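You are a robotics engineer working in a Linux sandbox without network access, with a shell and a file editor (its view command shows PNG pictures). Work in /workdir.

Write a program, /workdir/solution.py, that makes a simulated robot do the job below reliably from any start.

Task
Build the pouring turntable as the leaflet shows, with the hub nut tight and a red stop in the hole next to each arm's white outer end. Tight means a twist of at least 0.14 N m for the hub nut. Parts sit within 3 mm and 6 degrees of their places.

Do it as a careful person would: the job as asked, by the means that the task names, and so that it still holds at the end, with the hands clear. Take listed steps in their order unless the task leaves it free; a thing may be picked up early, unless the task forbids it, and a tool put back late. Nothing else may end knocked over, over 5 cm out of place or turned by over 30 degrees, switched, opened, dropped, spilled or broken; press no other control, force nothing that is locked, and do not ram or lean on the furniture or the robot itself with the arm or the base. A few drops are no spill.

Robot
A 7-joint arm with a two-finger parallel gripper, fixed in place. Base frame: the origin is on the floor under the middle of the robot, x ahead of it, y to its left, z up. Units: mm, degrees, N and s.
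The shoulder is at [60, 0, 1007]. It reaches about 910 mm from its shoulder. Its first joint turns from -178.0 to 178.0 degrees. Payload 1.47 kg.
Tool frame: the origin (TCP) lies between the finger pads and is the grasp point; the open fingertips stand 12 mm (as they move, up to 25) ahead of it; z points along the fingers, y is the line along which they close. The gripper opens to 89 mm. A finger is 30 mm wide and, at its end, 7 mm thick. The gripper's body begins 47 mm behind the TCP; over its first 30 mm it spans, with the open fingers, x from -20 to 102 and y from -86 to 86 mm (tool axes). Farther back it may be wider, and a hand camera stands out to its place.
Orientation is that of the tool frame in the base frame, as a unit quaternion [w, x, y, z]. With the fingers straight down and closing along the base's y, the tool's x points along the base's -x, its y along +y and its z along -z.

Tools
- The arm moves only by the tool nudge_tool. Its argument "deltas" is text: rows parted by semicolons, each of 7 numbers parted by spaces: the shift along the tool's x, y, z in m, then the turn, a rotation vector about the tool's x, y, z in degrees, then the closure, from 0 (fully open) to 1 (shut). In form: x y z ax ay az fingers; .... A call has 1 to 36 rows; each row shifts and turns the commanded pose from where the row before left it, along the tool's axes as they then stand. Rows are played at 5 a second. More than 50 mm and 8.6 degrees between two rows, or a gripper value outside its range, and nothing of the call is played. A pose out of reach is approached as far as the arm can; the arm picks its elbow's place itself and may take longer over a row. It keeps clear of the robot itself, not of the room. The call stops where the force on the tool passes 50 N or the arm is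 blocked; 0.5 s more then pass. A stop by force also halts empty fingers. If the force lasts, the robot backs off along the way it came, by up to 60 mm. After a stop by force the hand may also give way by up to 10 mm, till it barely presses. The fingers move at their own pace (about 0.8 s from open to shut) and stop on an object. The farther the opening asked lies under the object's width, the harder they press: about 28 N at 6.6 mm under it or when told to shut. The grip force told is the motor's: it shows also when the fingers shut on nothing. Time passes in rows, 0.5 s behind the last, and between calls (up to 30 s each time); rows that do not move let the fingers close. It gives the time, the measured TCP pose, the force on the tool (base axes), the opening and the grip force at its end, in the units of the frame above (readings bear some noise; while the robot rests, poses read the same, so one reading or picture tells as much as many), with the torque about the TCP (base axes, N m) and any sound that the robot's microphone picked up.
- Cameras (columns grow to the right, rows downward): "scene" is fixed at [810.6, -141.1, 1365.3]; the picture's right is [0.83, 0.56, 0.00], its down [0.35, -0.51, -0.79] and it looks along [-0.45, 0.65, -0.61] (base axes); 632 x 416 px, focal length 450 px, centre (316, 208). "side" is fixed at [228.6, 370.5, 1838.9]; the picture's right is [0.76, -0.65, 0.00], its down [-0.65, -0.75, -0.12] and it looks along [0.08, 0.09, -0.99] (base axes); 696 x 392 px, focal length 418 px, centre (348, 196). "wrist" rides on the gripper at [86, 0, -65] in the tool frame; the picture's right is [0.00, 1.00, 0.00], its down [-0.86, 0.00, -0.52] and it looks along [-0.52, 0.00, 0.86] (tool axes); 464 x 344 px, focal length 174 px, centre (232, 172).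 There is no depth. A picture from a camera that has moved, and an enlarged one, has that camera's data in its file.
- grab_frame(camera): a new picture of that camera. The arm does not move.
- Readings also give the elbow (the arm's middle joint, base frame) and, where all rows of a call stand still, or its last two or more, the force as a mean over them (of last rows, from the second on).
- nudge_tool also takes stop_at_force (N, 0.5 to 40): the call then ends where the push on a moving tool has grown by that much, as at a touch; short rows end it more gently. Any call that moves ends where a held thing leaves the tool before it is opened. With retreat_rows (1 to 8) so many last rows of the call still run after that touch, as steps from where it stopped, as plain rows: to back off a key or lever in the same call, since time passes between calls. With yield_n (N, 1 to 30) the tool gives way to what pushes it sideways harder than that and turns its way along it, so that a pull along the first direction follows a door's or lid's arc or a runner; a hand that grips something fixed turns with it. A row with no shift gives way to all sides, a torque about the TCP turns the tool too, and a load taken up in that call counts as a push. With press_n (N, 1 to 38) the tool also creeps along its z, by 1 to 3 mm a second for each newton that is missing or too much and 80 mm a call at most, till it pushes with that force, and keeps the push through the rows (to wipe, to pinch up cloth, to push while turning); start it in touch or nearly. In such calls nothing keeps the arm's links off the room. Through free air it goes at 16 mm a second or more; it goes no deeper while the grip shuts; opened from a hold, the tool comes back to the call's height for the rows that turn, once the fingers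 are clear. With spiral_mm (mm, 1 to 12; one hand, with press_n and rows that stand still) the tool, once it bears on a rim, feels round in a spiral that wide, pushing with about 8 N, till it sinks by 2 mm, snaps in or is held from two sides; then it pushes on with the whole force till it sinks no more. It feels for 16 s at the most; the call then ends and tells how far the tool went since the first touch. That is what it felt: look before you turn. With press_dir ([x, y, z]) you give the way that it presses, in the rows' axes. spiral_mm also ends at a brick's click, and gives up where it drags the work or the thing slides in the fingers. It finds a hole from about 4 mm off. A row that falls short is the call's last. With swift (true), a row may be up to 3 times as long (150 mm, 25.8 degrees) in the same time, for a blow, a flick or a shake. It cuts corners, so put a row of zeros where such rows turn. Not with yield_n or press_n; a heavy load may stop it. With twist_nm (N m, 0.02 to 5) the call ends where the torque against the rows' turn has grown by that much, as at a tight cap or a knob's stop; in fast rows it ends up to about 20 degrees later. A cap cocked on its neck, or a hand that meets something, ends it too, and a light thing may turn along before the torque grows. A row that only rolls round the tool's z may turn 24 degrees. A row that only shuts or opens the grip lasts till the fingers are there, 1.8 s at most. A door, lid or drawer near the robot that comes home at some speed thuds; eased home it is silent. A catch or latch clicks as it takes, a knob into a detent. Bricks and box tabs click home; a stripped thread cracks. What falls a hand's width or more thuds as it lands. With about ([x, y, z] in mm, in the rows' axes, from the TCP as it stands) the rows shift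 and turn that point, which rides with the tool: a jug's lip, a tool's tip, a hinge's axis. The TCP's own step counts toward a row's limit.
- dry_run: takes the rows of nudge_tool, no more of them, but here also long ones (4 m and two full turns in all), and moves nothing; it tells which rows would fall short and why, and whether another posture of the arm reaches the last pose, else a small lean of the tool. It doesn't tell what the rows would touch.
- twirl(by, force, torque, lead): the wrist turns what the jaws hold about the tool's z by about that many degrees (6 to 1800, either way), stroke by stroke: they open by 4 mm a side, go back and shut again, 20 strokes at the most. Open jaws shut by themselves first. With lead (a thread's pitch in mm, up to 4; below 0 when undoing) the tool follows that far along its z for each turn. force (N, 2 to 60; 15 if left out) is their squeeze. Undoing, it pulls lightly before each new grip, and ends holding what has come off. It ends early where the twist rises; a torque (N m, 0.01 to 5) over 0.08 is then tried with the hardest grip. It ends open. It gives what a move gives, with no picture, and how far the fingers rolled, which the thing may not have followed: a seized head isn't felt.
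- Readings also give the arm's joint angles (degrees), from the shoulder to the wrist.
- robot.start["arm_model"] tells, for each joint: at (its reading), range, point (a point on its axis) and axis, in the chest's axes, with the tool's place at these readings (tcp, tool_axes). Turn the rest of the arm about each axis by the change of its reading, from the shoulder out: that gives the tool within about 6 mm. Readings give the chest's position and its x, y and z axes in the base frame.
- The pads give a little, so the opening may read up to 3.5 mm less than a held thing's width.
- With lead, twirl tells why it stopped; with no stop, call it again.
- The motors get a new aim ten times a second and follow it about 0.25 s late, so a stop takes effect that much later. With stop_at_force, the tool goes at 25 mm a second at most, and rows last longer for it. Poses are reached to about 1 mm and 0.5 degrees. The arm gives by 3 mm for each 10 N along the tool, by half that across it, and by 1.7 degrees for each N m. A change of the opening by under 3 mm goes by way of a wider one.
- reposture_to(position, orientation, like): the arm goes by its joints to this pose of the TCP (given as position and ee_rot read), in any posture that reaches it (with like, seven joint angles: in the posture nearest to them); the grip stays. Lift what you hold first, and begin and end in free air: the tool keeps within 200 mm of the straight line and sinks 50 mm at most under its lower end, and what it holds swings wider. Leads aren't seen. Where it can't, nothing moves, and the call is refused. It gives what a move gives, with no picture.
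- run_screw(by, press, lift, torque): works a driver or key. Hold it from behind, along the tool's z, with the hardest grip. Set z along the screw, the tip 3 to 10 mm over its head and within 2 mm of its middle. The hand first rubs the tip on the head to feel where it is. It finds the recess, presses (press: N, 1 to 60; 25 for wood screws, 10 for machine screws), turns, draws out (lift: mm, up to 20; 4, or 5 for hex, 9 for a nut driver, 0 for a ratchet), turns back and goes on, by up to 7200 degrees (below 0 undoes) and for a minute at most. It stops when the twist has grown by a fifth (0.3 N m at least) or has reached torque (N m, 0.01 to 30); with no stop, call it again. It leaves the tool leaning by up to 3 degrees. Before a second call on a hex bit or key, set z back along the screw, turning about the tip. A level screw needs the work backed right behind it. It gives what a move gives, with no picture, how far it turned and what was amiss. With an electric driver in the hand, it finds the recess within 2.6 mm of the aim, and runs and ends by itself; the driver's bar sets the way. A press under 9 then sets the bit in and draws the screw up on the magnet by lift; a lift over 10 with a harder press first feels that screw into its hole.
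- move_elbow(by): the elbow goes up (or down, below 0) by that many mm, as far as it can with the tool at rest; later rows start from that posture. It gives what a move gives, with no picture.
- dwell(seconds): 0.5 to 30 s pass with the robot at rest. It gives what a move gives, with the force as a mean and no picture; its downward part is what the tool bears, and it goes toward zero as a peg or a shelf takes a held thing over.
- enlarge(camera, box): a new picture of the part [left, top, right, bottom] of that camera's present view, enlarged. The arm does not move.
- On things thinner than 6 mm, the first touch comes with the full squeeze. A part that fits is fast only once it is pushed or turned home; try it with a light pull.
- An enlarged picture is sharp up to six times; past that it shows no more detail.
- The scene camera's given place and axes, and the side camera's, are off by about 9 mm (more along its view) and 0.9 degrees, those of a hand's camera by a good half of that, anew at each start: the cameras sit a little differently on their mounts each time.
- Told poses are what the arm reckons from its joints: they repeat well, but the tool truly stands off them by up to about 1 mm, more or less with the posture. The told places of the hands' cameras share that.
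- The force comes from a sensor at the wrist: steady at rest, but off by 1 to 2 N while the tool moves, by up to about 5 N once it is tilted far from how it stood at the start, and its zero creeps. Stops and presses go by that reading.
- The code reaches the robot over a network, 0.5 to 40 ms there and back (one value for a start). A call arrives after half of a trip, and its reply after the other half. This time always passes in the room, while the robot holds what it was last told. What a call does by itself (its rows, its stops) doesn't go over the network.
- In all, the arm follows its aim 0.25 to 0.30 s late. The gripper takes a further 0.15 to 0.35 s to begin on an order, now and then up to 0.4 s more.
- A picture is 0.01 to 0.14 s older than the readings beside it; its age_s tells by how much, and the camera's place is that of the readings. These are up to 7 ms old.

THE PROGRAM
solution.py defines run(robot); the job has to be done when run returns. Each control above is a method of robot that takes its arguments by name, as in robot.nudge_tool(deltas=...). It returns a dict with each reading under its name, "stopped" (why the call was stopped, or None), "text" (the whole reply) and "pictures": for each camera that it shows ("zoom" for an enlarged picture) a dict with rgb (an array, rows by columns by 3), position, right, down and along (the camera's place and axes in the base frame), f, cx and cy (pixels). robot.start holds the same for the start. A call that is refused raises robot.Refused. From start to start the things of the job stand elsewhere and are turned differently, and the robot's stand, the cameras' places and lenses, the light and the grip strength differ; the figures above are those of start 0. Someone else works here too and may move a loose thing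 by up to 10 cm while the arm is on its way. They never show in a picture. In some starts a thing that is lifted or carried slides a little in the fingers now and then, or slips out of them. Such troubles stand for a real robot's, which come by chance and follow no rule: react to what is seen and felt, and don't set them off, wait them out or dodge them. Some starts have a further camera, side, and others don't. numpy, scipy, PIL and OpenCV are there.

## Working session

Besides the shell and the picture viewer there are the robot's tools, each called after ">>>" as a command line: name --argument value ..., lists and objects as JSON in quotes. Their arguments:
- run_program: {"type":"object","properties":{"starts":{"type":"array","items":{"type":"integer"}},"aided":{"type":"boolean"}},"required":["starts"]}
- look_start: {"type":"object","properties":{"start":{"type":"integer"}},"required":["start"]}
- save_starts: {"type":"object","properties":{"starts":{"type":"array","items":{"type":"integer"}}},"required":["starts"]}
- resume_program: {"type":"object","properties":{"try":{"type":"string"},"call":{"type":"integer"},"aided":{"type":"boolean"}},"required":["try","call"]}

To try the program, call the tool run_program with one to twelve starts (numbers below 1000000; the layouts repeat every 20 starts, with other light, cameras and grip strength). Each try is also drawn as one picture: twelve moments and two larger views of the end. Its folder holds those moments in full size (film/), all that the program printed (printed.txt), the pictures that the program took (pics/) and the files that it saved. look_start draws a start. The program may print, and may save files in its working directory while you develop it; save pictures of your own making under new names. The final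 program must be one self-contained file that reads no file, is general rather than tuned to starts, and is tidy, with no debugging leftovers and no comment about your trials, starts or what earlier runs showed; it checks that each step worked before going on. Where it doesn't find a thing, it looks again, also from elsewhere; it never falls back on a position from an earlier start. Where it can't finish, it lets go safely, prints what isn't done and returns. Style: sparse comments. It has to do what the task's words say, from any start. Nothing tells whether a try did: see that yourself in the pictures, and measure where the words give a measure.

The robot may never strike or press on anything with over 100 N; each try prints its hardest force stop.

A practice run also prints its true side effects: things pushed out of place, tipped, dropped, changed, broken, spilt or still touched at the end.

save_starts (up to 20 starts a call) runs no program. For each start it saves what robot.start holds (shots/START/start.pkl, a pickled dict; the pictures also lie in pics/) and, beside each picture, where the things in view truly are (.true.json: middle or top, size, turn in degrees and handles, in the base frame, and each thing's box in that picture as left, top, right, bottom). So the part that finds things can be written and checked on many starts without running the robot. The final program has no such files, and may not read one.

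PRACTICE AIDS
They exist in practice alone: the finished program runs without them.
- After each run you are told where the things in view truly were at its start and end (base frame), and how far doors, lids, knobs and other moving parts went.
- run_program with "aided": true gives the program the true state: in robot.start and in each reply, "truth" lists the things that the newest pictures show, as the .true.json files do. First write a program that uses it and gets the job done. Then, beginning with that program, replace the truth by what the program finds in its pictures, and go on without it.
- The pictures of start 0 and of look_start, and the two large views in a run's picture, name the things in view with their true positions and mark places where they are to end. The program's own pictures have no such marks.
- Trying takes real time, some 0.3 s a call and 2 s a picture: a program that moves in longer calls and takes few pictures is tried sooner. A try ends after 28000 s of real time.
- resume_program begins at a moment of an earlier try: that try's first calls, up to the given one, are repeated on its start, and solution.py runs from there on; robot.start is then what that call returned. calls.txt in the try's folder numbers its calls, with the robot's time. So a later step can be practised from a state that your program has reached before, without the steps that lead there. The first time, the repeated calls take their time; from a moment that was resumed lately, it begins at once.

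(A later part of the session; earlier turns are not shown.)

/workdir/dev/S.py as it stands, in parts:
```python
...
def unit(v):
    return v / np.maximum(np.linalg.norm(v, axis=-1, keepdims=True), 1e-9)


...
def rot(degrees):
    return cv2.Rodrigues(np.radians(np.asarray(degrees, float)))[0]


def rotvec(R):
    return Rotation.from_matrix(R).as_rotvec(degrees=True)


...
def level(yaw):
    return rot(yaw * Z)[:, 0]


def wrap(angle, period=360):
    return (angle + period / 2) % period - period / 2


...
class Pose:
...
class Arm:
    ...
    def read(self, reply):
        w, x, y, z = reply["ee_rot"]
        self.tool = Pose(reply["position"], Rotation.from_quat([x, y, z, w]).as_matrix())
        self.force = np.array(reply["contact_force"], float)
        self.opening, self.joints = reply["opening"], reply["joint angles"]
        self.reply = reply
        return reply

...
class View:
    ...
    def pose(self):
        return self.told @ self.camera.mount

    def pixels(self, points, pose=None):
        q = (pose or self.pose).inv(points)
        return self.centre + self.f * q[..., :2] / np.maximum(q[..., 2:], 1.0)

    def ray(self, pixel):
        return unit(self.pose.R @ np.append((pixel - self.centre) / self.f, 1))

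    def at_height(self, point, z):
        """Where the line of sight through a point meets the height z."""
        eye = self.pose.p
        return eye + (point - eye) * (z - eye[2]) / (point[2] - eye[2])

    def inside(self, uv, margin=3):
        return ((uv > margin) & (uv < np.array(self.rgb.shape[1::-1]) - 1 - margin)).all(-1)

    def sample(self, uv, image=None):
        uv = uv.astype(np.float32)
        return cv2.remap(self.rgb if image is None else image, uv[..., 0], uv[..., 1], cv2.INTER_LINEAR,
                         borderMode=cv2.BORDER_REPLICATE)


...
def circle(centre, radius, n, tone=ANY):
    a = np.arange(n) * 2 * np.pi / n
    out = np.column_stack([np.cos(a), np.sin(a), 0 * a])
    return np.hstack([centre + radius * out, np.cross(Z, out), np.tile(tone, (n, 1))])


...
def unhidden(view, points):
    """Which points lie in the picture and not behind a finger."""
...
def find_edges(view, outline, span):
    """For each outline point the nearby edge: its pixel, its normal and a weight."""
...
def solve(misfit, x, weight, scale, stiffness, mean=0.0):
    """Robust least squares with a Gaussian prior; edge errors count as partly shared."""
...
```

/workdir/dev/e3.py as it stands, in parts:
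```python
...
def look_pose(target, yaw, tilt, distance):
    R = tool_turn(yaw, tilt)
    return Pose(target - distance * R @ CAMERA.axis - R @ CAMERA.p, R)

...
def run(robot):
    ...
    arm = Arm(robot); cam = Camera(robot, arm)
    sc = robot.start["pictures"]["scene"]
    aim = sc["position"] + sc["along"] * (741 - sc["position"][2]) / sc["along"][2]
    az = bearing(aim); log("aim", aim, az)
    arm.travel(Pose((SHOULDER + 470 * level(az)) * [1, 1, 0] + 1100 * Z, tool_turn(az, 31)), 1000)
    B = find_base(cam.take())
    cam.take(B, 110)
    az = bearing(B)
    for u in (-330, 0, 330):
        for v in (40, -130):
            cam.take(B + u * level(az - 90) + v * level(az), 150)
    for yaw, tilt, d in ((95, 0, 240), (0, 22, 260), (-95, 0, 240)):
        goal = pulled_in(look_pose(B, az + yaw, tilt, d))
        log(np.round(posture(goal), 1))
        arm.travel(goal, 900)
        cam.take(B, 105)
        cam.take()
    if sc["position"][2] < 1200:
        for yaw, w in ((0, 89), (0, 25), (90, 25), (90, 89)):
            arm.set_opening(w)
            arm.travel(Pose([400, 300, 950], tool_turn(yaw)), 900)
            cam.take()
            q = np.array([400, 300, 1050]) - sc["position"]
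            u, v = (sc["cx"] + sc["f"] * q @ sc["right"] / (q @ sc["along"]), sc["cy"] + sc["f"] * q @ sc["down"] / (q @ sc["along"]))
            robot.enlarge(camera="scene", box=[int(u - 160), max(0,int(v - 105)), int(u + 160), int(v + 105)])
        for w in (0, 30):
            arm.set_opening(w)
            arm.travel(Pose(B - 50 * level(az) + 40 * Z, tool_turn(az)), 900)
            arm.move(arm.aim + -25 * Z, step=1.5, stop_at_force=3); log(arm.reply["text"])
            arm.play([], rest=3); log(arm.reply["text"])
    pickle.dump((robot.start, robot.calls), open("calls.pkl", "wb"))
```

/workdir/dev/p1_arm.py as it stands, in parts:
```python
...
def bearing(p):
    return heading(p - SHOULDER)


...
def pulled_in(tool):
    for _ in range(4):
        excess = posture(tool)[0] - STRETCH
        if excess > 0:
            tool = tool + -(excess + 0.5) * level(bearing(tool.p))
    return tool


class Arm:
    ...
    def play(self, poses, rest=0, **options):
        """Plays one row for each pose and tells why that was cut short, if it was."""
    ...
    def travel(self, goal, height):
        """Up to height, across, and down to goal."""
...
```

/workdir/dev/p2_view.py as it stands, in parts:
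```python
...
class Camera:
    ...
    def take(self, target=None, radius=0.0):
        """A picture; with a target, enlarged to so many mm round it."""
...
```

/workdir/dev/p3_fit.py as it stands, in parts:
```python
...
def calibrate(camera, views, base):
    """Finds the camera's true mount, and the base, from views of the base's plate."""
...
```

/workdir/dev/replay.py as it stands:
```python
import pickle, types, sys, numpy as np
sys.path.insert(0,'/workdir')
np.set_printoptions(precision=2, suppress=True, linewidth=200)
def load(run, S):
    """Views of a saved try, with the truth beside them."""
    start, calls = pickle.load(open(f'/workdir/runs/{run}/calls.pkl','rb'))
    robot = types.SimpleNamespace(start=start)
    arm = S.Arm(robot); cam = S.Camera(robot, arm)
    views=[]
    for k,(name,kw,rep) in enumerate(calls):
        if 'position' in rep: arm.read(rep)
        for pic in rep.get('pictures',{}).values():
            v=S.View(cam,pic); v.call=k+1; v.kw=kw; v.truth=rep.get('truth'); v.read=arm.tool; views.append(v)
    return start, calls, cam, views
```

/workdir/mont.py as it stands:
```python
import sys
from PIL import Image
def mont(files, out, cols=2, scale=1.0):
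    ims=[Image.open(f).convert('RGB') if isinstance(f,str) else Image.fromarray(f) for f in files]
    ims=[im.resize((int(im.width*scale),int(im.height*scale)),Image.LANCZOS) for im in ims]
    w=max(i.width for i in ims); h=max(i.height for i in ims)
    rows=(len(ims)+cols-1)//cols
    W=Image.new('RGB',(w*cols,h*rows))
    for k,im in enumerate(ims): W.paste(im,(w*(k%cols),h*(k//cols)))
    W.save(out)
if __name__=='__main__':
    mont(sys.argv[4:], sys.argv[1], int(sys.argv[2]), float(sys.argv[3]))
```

View /tmp/a.png

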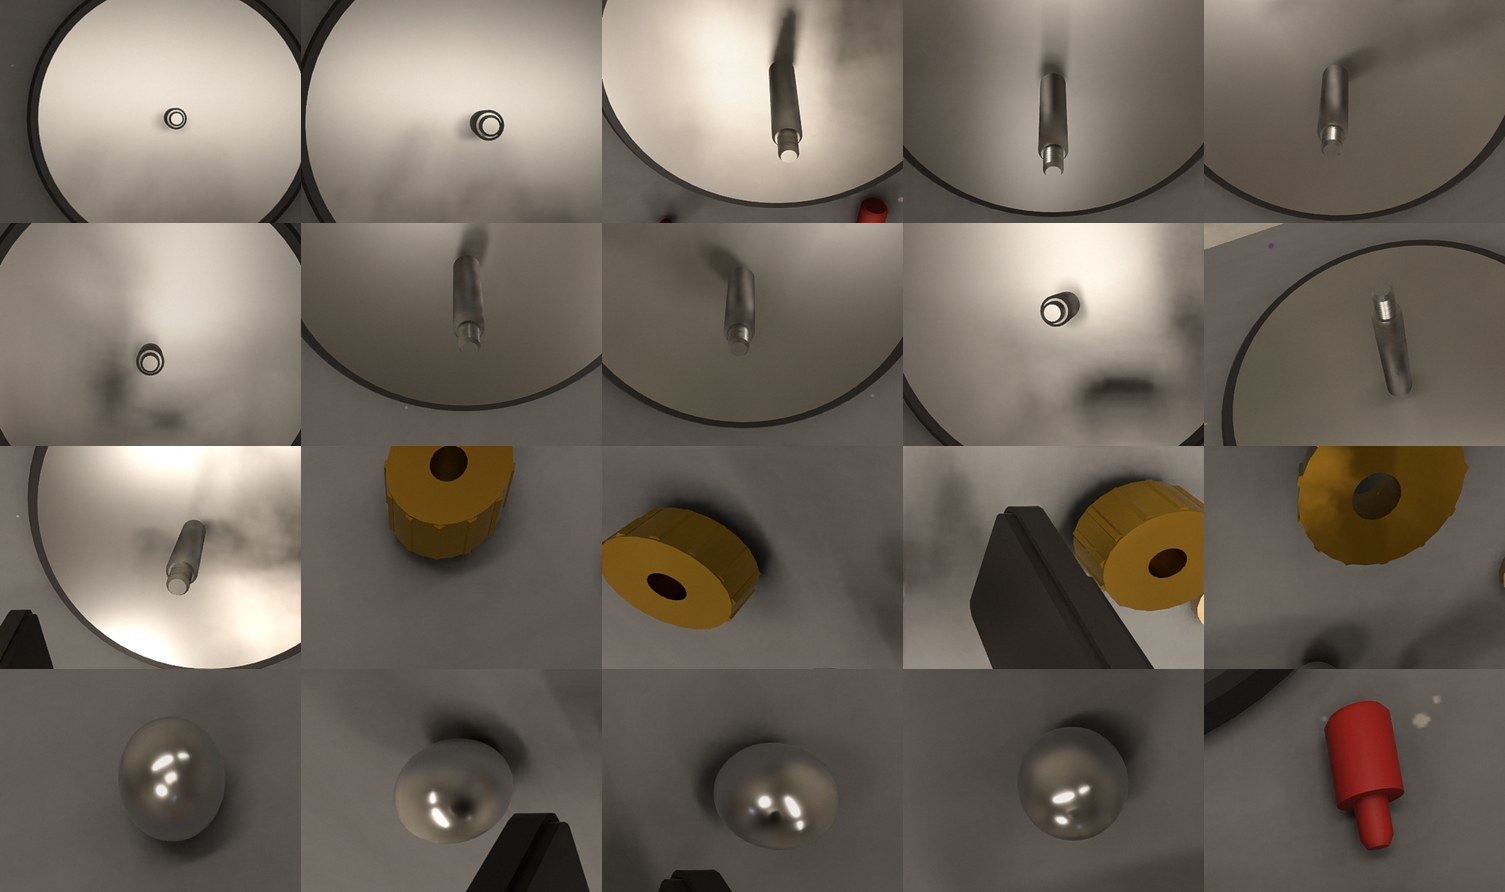

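```bash
cd /workdir/dev && cat > t2.py <<'E'
from replay import *
import S, cv2
from S import *
from mont import mont
L=pickle.load(open('/workdir/runs/004_start0/log.pkl','rb'))
cam=types.SimpleNamespace(arm=types.SimpleNamespace(opening=89),mount=Pose([-2.43,-0.3,1.35],rot([0.03,-0.07,0.54])))
W=[View(cam,l['pic']) for l in L if l['tag']=='nut']
# triangulate the hole
A=[];b=[]
for v,uv in zip(W,[(448-301,463-446),(666-602,586-446),(1168-903,563-446),(1376-1204,495-446)]):
    d=v.ray(np.array(uv)/0.65); M=np.eye(3)-np.outer(d,d); A.append(M); b.append(M@v.pose.p)
c=np.linalg.lstsq(np.vstack(A),np.concatenate(b),rcond=None)[0]; print(c)
def model(x,v):
    p=c+x[:3]; e=v.pose.p-p
    o=circle(p-(14+x[5])*Z,14+x[4],60); o=o[((o[:,:3]-p)@unit(e*[1,1,0]))>6]
    return np.vstack([circle(p,4.3+x[3],40),circle(p,14+x[4],90),o[:16] if len(o)>=16 else o])
x=np.zeros(6)
for span in (12,8,5,3,3):
    F=[find_edges(v,model(x,v),span) for v in W]
    w=np.concatenate([f[2]*unhidden(v,model(x,v)[:,:3]) for v,f in zip(W,F)])
    mis=lambda x: np.concatenate([((v.pixels(model(x,v)[:,:3])-uv)*n).sum(1) for v,(uv,n,_) in zip(W,F)])
    try: x=solve(mis,x,w,span/4,np.ones(6)*0.01)
    except Exception as e: print(e)
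    print(c+x[:3],x[3:]+[4.3,14,14])
ims=[]
for v in W:
    im=cv2.resize((255*(v.rgb/255)**0.7).astype(np.uint8),None,fx=1.5,fy=1.5,interpolation=cv2.INTER_CUBIC)
    for u in (v.pixels(model(x,v)[:,:3])+.5)*1.5: cv2.circle(im,tuple(int(k) for k in u),1,(0,255,0),-1)
    ims.append(im)
mont(ims,'/tmp/a.png',2,1)
E
python3 t2.py
```

```text
[426.4  371.19 759.34]
[426.1  371.45 759.74] [ 4.31 14.49 12.28]
[426.13 371.6  759.76] [ 4.31 14.48 11.84]
[426.14 371.69 759.8 ] [ 4.31 14.46 11.84]
[426.12 371.72 759.82] [ 4.31 14.44 11.84]
[426.13 371.73 759.83] [ 4.31 14.43 11.85]
```

View /tmp/a.png

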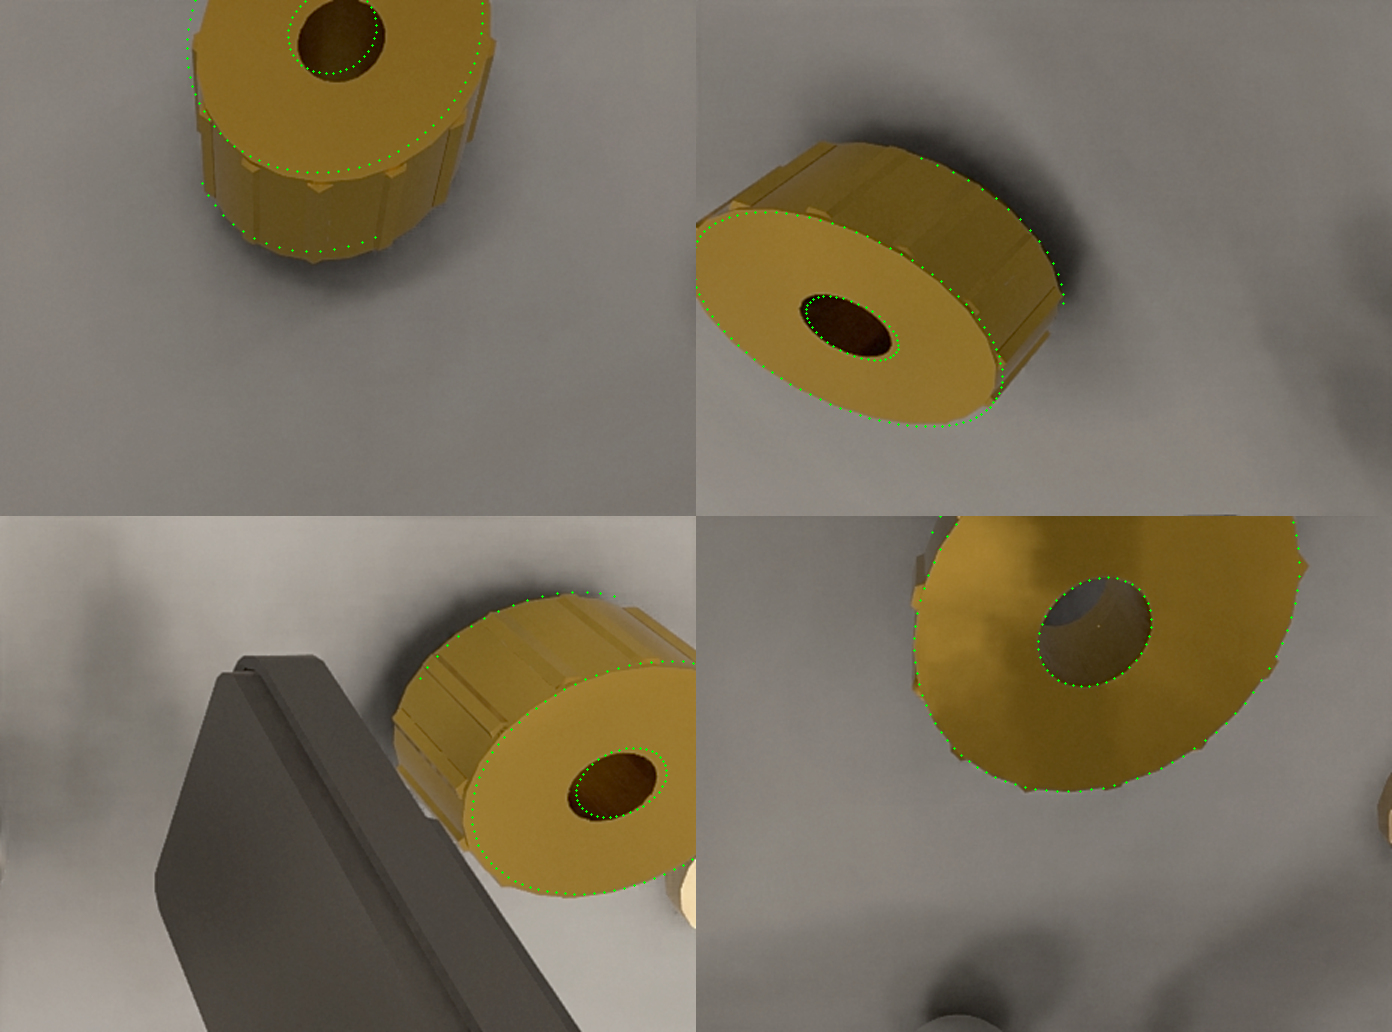

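```bash
cd /workdir/dev && cat >> t2.py <<'E'
for v,l in zip(W,[l for l in L if l['tag']=='nut']):
    print(v.pose.p-c, v.pose.inv(c), l['pic'].get('age_s'), v.tool.p-l['p'])
B=[View(cam,l['pic']) for l in L if l['tag']=='base']
import json
b=np.array([B[0].at_height(B[0].pose.p+B[0].ray(np.array([232,172.])),761)])[0]
print(b)
b,s=calibrate(cam,B,np.array([402,542,761.])) if 0 else (b,0)
print(open('/workdir/runs/004_start0/calls.txt').read()[-6000:-3500])
E
python3 t2.py | tail -50 | cut -c1-200; cat e2.py | tail -50
```

```text
[426.4  371.19 759.34]
[426.1  371.45 759.74] [ 4.31 14.49 12.28]
[426.13 371.6  759.76] [ 4.31 14.48 11.84]
[426.14 371.69 759.8 ] [ 4.31 14.46 11.84]
[426.12 371.72 759.82] [ 4.31 14.44 11.84]
[426.13 371.73 759.83] [ 4.31 14.43 11.85]
[-88.75 -33.21 107.68] [ 24.41 -90.11 108.9 ] 0.028 [1.01 0.21 0.69]
[ -32.65 -103.91   69.88] [-82.88   3.66  99.32] 0.038 [0.72 0.32 0.82]
[-117.05   54.9    95.16] [ 96.25  40.7  121.86] 0.032 [0.62 0.26 0.54]
[ 8.69 22.94 61.58] [ 25.18 -22.58  57.01] 0.041 [0.53 0.41 0.62]
[381.15 569.65 761.  ]

def run(robot):
    a = Arm(robot)
    a.go([300, 300, 1100], tool_R(120), rest=0)
    for k in range(3): a.go(a.cp, rest=0)
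    a.go([330, 400, 1100], tool_R(50, 31), rest=3)
    for k in range(2): a.go(a.cp, rest=0)
    B = np.array([383, 567, 765.])
    for yaw, tilt, dist, off in [(50, 31, 420, 0), (50, 31, 250, 0), (50, 0, 250, 0), (140, 0, 250, 0), (200, 0, 250, -5), (140, 20, 330, -10), (-40, 0, 250, 0), (-100, 0, 250, -5), (-40, 25, 330, -10), (50, 45, 250, -10), (50, 10, 200, 0)]:
        a.view(B, yaw, tilt, dist, off)
        a.pic("calfull")
        a.zoom("base", B, 110)
        a.zoom("spindle", B + [0, 0, 35], 45)
    things = [("cage", [662, 341, 750], 95), ("nut", [412, 360, 750], 28), ("ball", [493, 412, 750], 20), ("lying", [357, 434, 749], 28),
              ("stop", [262, 511, 758], 28), ("held", [281, 443, 760], 32), ("arm", [176, 595, 750], 60), ("platter", [233, 778, 756], 105)]
    for name, X, rad in things:
        az = np.degrees(np.arctan2(X[1], X[0] - 60))
        far = name in ("platter", "cage")
        for dy, tilt, dist in ([(0, 31, 230), (-50, 45, 230), (50, 45, 230), (0, 60, 230)] if far else [(0, 31, 180), (-80, 0, 180), (80, 0, 180), (0, -10, 170)]):
            a.view(X, az + dy, tilt, dist)
            a.zoom(name, X, rad)
            if far: a.zoom(name + "hub", X, 35)
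        a.go(a.cp + [0, 0, 50])
    a.go([500, 480, 900], tool_R(45), grip=1)
    a.go([500, 480, 790])
    for g in (1, 0.75, 0.6, 0.4, 0):
        a.go([500, 480, 775], grip=g, rest=4)
        a.go([500, 480, 745], step=2, stop_at_force=3, rest=0)
        log(a.rep["text"])
        a.go(a.cp, rest=3)
    a.go([500, 480, 900])
    a.save()
```

```bash
cd /workdir/dev && python3 - <<'E'
import re
s=open('t2.py').read()
s=s.replace("W=[View(cam,l['pic']) for l in L if l['tag']=='nut']","B=[View(cam,l['pic']) for l in L if l['tag']=='base']\nprint(calibrate(cam,B,np.array([383,567,761.])),cam.mount.p,rotvec(cam.mount.R))\nW=[View(cam,l['pic']) for l in L if l['tag']=='nut']")
s=s[:s.index("for v,l in zip(W,[l")]
s+="""
for v,uv in zip(W,[(448-301,463-446),(666-602,586-446),(1168-903,563-446),(1376-1204,495-446)]):
    print(v.at_height(v.pose.p+v.ray(np.array(uv)/0.65),755),v.at_height(v.pose.p+v.ray(np.array(uv)/0.65),760))
"""
open('t2.py','w').write(s)
E
python3 t2.py
```

```text
(array([389.4 , 557.99, 762.18]), 1.0) [-2.44 -0.26  1.28] [ 0.04 -0.07  0.52]
[426.41 371.22 759.4 ]
[426.11 371.48 759.79] [ 4.31 14.5  12.3 ]
[426.14 371.63 759.82] [ 4.31 14.49 11.84]
[426.16 371.72 759.86] [ 4.31 14.46 11.84]
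[426.14 371.74 759.88] [ 4.31 14.44 11.85]
[426.14 371.75 759.88] [ 4.31 14.44 11.85]
[429.58 372.15 755.  ] [425.47 370.62 760.  ]
[429.31 378.82 755.  ] [426.92 371.31 760.  ]
[431.46 368.3  755.  ] [425.33 371.2  760.  ]
[425.74 370.26 755.  ] [426.45 372.07 760.  ]
```

```bash
cd /workdir/dev && cat > t2.py <<'E'
from replay import *
import S, cv2, json
from S import *
D=pickle.load(open('cal.pkl','rb'))
def truth(run):
    k=int(run.split('start')[1]); T=[]
    import glob
    for f in glob.glob(f'/workdir/shots/{k}/pics/*true.json'):
        for t in json.load(open(f))['things']:
            if not any(t['name']==u['name'] and t['centre']==u['centre'] for u in T): T.append(t)
    return T
if __name__=='__main__':
  rows={}
  for run,(b,mp,mR) in D.items():
    start,calls,cam,V=load(run,S); cam.mount=Pose(mp,mR)
    u,v=level(-45),level(45)
    P=np.array([[b+a*u+c*v-20*Z for a in np.arange(-400,400,20)] for c in np.arange(-170,130,20)])
    col=V[0].sample(V[0].pixels(P)).reshape(-1,3); g=np.median(col/col.mean(1,keepdims=True),0)
    print(run,g,np.median(col).round(),len(truth(run)))
    def add(name,pts):
        pts=np.array(pts,float)
        for w in V[2:8]:
            uv=w.pixels(pts)
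            if w.inside(uv).all():
                c=np.median(w.sample(uv[None])[0],0)/g
                rows.setdefault(name,[]).append(cv2.cvtColor(c.astype(np.float32)[None,None],cv2.COLOR_RGB2HSV)[0,0])
    for t in truth(run):
        c=np.array(t['centre']); n=t['name']
        if 'stop' in n: add(n,[c+(10*Z if t['tilt']<10 else 0)])
        if 'arm' in n and 'turn' in n: add(n,[c+7*Z+level(t['yaw'])*x+level(t['yaw']+90)*y for x in(-25,5,28) for y in (-6,6)]); add('white',[c+7*Z+level(t['yaw'])*49.5])
        if 'platter' in n: add(n,[c-7*Z+60*level(a) for a in range(0,360,20)])
        if 'cage' in n: add(n,[c+8*Z+11*level(a) for a in range(0,360,20)])
    for a in (-108,-52,4,60): add('holder',[b+(a+x)*u+(y-162)*v-6*Z for x in (-8,8) for y in (-8,8)])
    add('table',[b+a*u-208*v-31*Z for a in (-200,-180,-160)]); add('table',[b+a*u+160*v-31*Z for a in (-200,-180,-160)])
  for n,r in rows.items():
    r=np.array(r); r[:,0]=wrap(r[:,0]); print(n,len(r)); print(np.percentile(r,[0,10,50,90,100],axis=0).T)
E
python3 t2.py
```

```text
006_start0 [1.07 1.01 0.93] 118.0 16
006_start1 [1.08 0.99 0.93] 109.0 16
006_start2 [1.06 0.99 0.95] 121.0 16
006_start3 [1.11 0.99 0.9 ] 121.0 16
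005_start6 [1.08 1.   0.92] 114.0 16
006_start7 [1.03 1.   0.96] 81.0 16
005_start8 [0.96 1.01 1.03] 111.0 16
006_start9 [1.04 1.   0.96] 82.0 16
006_start11 [1.05 1.   0.95] 110.0 16
006_start12 [0.99 0.99 1.02] 111.0 16
005_start13 [1.03 1.   0.97] 107.0 16
006_start15 [1.05 1.   0.95] 139.0 16
006_start16 [1.01 1.01 0.97] 99.0 16
006_start18 [1.12 0.99 0.89] 93.0 16
006_start19 [1.08 0.99 0.93] 119.0 16
ball cage 29
[[-174.7  -173.83 -173.48 -172.68 -172.02]
 [   0.55    0.58    0.65    0.68    0.69]
 [  82.6    96.77  121.12  135.79  141.73]]
turntable platter 15
[[ 38.05  38.12  38.93  39.38  40.15]
 [  0.34   0.34   0.36   0.37   0.37]
 [116.5  142.81 162.51 185.19 203.77]]
turntable arm 128
[[ 19.41  20.63  21.87  22.82  25.14]
 [  0.37   0.41   0.45   0.5    0.54]
 [ 53.24  70.68  90.27 108.16 117.8 ]]
white 146
[[-139.97   24.76   35.53   45.16  168.75]
 [   0.02    0.04    0.06    0.09    0.37]
 [  54.53   97.09  172.22  219.34  247.36]]
canvas stop 122
[[  0.21   1.41   2.05   2.58   4.43]
 [  0.61   0.65   0.68   0.71   0.79]
 [ 90.24 108.27 150.74 174.86 197.28]]
holder 98
[[ 11.01  33.9   36.64  38.28  39.36]
 [  0.27   0.3    0.33   0.37   0.4 ]
 [ 84.35 115.05 153.45 181.39 200.46]]
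table 42
[[ 20.    34.34  39.7   42.92  51.95]
 [  0.05   0.07   0.08   0.1    0.34]
 [ 19.7   93.34 153.12 187.29 224.73]]
```

```bash
cd /workdir/dev && python3 - <<'E'
s=open('e3.py').read()
s=s[:s.index("    for u in (-330")]+'''    V=[]
    for yaw, tilt, d in ((95, 0, 240), (0, 22, 260), (-95, 0, 240)):
        goal = pulled_in(look_pose(B, az + yaw, tilt, d))
        arm.travel(goal, 900)
        cam.take(B, 105)
        cam.take(arm.tool(5*Z), 45)
    N=np.array([426,371.5,750]); az=bearing(N)
    for yaw,tilt,d in ((0,25,170),(0,-15,170),(90,0,150),(-90,0,150),(90,-20,150),(-90,-20,150)):
        arm.travel(look_pose(N+25*Z, az + yaw, tilt, d), 880); arm.play([],rest=2)
        cam.take(N, 25)
    pickle.dump((robot.start, robot.calls), open("calls.pkl", "wb"))
'''
open('e4.py','w').write(s)
E
cat p0_head.py p1_arm.py p2_view.py e4.py > ../solution.py
```

```text
(no output)
```

>>> run_program --starts '[0]' --aided true

```text
start 0: the program ran to its end; ended at 49 s after 30 calls; force stops 0; side effects: none; picture: runs/007_start0/film.png
truly, at the start (base frame, mm): ball cage middle [662.0, 341.0, 749.0], turned 61.0 degrees; steel ball middle [580.0, 197.0, 750.0], turned -174.0 degrees; steel ball middle [493.0, 412.0, 750.0], turned 31.0 degrees; steel ball middle [499.0, 282.0, 750.0], turned 57.0 degrees; steel ball middle [411.0, 280.0, 750.0], turned 170.0 degrees; steel ball middle [554.0, 513.0, 750.0], turned -17.0 degrees; steel ball middle [365.0, 342.0, 750.0], turned 60.0 degrees; turntable platter middle [233.0, 778.0, 756.0], turned -45.0 degrees; turntable arm middle [-34.0, 724.0, 748.0], turned 145.0 degrees; canvas stop middle [179.0, 465.0, 747.0], turned -103.0 degrees; turntable arm middle [94.0, 677.0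, 748.0], turned 45.0 degrees; canvas stop middle [262.0, 511.0, 758.0], turned 12.0 degrees; turntable arm middle [113.0, 602.0, 748.0], turned -127.0 degrees; canvas stop middle [281.0, 443.0, 760.0], turned -45.0 degrees; turntable arm middle [176.0, 595.0, 748.0], turned 45.0 degrees; canvas stop middle [357.0, 434.0, 749.0], turned 135.0 degrees
truly, at the end (base frame, mm): ball cage middle [662.0, 341.0, 749.0], turned 61.0 degrees; steel ball middle [580.0, 197.0, 750.0], turned -174.0 degrees; steel ball middle [493.0, 412.0, 750.0], turned 31.0 degrees; steel ball middle [499.0, 282.0, 750.0], turned 57.0 degrees; steel ball middle [411.0, 280.0, 750.0], turned 170.0 degrees; steel ball middle [554.0, 513.0, 750.0], turned -17.0 degrees; steel ball middle [365.0, 342.0, 750.0], turned 60.0 degrees; turntable platter middle [233.0, 778.0, 756.0], turned -45.0 degrees; turntable arm middle [-34.0, 724.0, 748.0], turned 145.0 degrees; canvas stop middle [179.0, 465.0, 747.0], turned -103.0 degrees; turntable arm middle [94.0, 677.0, 748.0], turned 45.0 degrees; canvas stop middle [262.0, 511.0, 758.0], turned 12.0 degrees; turntable arm middle [113.0, 602.0, 748.0], turned -127.0 degrees; canvas stop middle [281.0, 443.0, 760.0], turned -45.0 degrees; turntable arm middle [176.0, 595.0, 748.0], turned 45.0 degrees; canvas stop middle [357.0, 434.0, 749.0], turned 135.0 degrees
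```

```bash
cd /workdir/dev && cp t2.py tr.py && cat > t2.py <<'E'
from replay import *
import S, cv2
from S import *
from mont import mont
start,calls,cam,V=load('007_start0',S)
b,s=calibrate(cam,[V[1],V[2],V[4],V[6]],np.array([389.4,558,761])); print(b,s,cam.mount.p)
W=V[8:]
c=np.array([426,371.5,758.])
def model(x,v):
    p=c+x[:3]; e=v.pose.p-c
    o=circle(p-(14+x[5])*Z,14+x[4],60); o=o[(np.cross(o[:,3:6],Z)@unit(e*[1,1,0]))>0.5]
    return np.vstack([circle(p,4.3+x[3],40),circle(p,14+x[4],90),o])
x=np.zeros(6)
for span in (25,18,12,8,5,3,3):
    F=[find_edges(v,model(x,v),span) for v in W]
    w=np.concatenate([f[2]*unhidden(v,model(x,v)[:,:3]) for v,f in zip(W,F)])
    mis=lambda x: np.concatenate([((v.pixels(model(x,v)[:,:3])-uv)*n).sum(1) for v,(uv,n,_) in zip(W,F)])
    x=solve(mis,x,w,span/4,np.ones(6)*0.01)
print(c+x[:3],x[3:]+[4.3,14,14])
ims=[]
for v in W:
    im=(255*(v.rgb/255)**0.7).astype(np.uint8)
    for u in (v.pixels(model(x,v)[:,:3])+.5): cv2.circle(im,tuple(int(k) for k in u),0,(0,255,0),-1)
    ims.append(im)
mont(ims,'/tmp/a.png',3,1)
E
python3 t2.py
```

```text
[389.67 558.01 761.36] 1.0 [-0.96 -1.06  2.03]
[426.32 371.38 758.59] [ 4.21 14.52 11.94]
```

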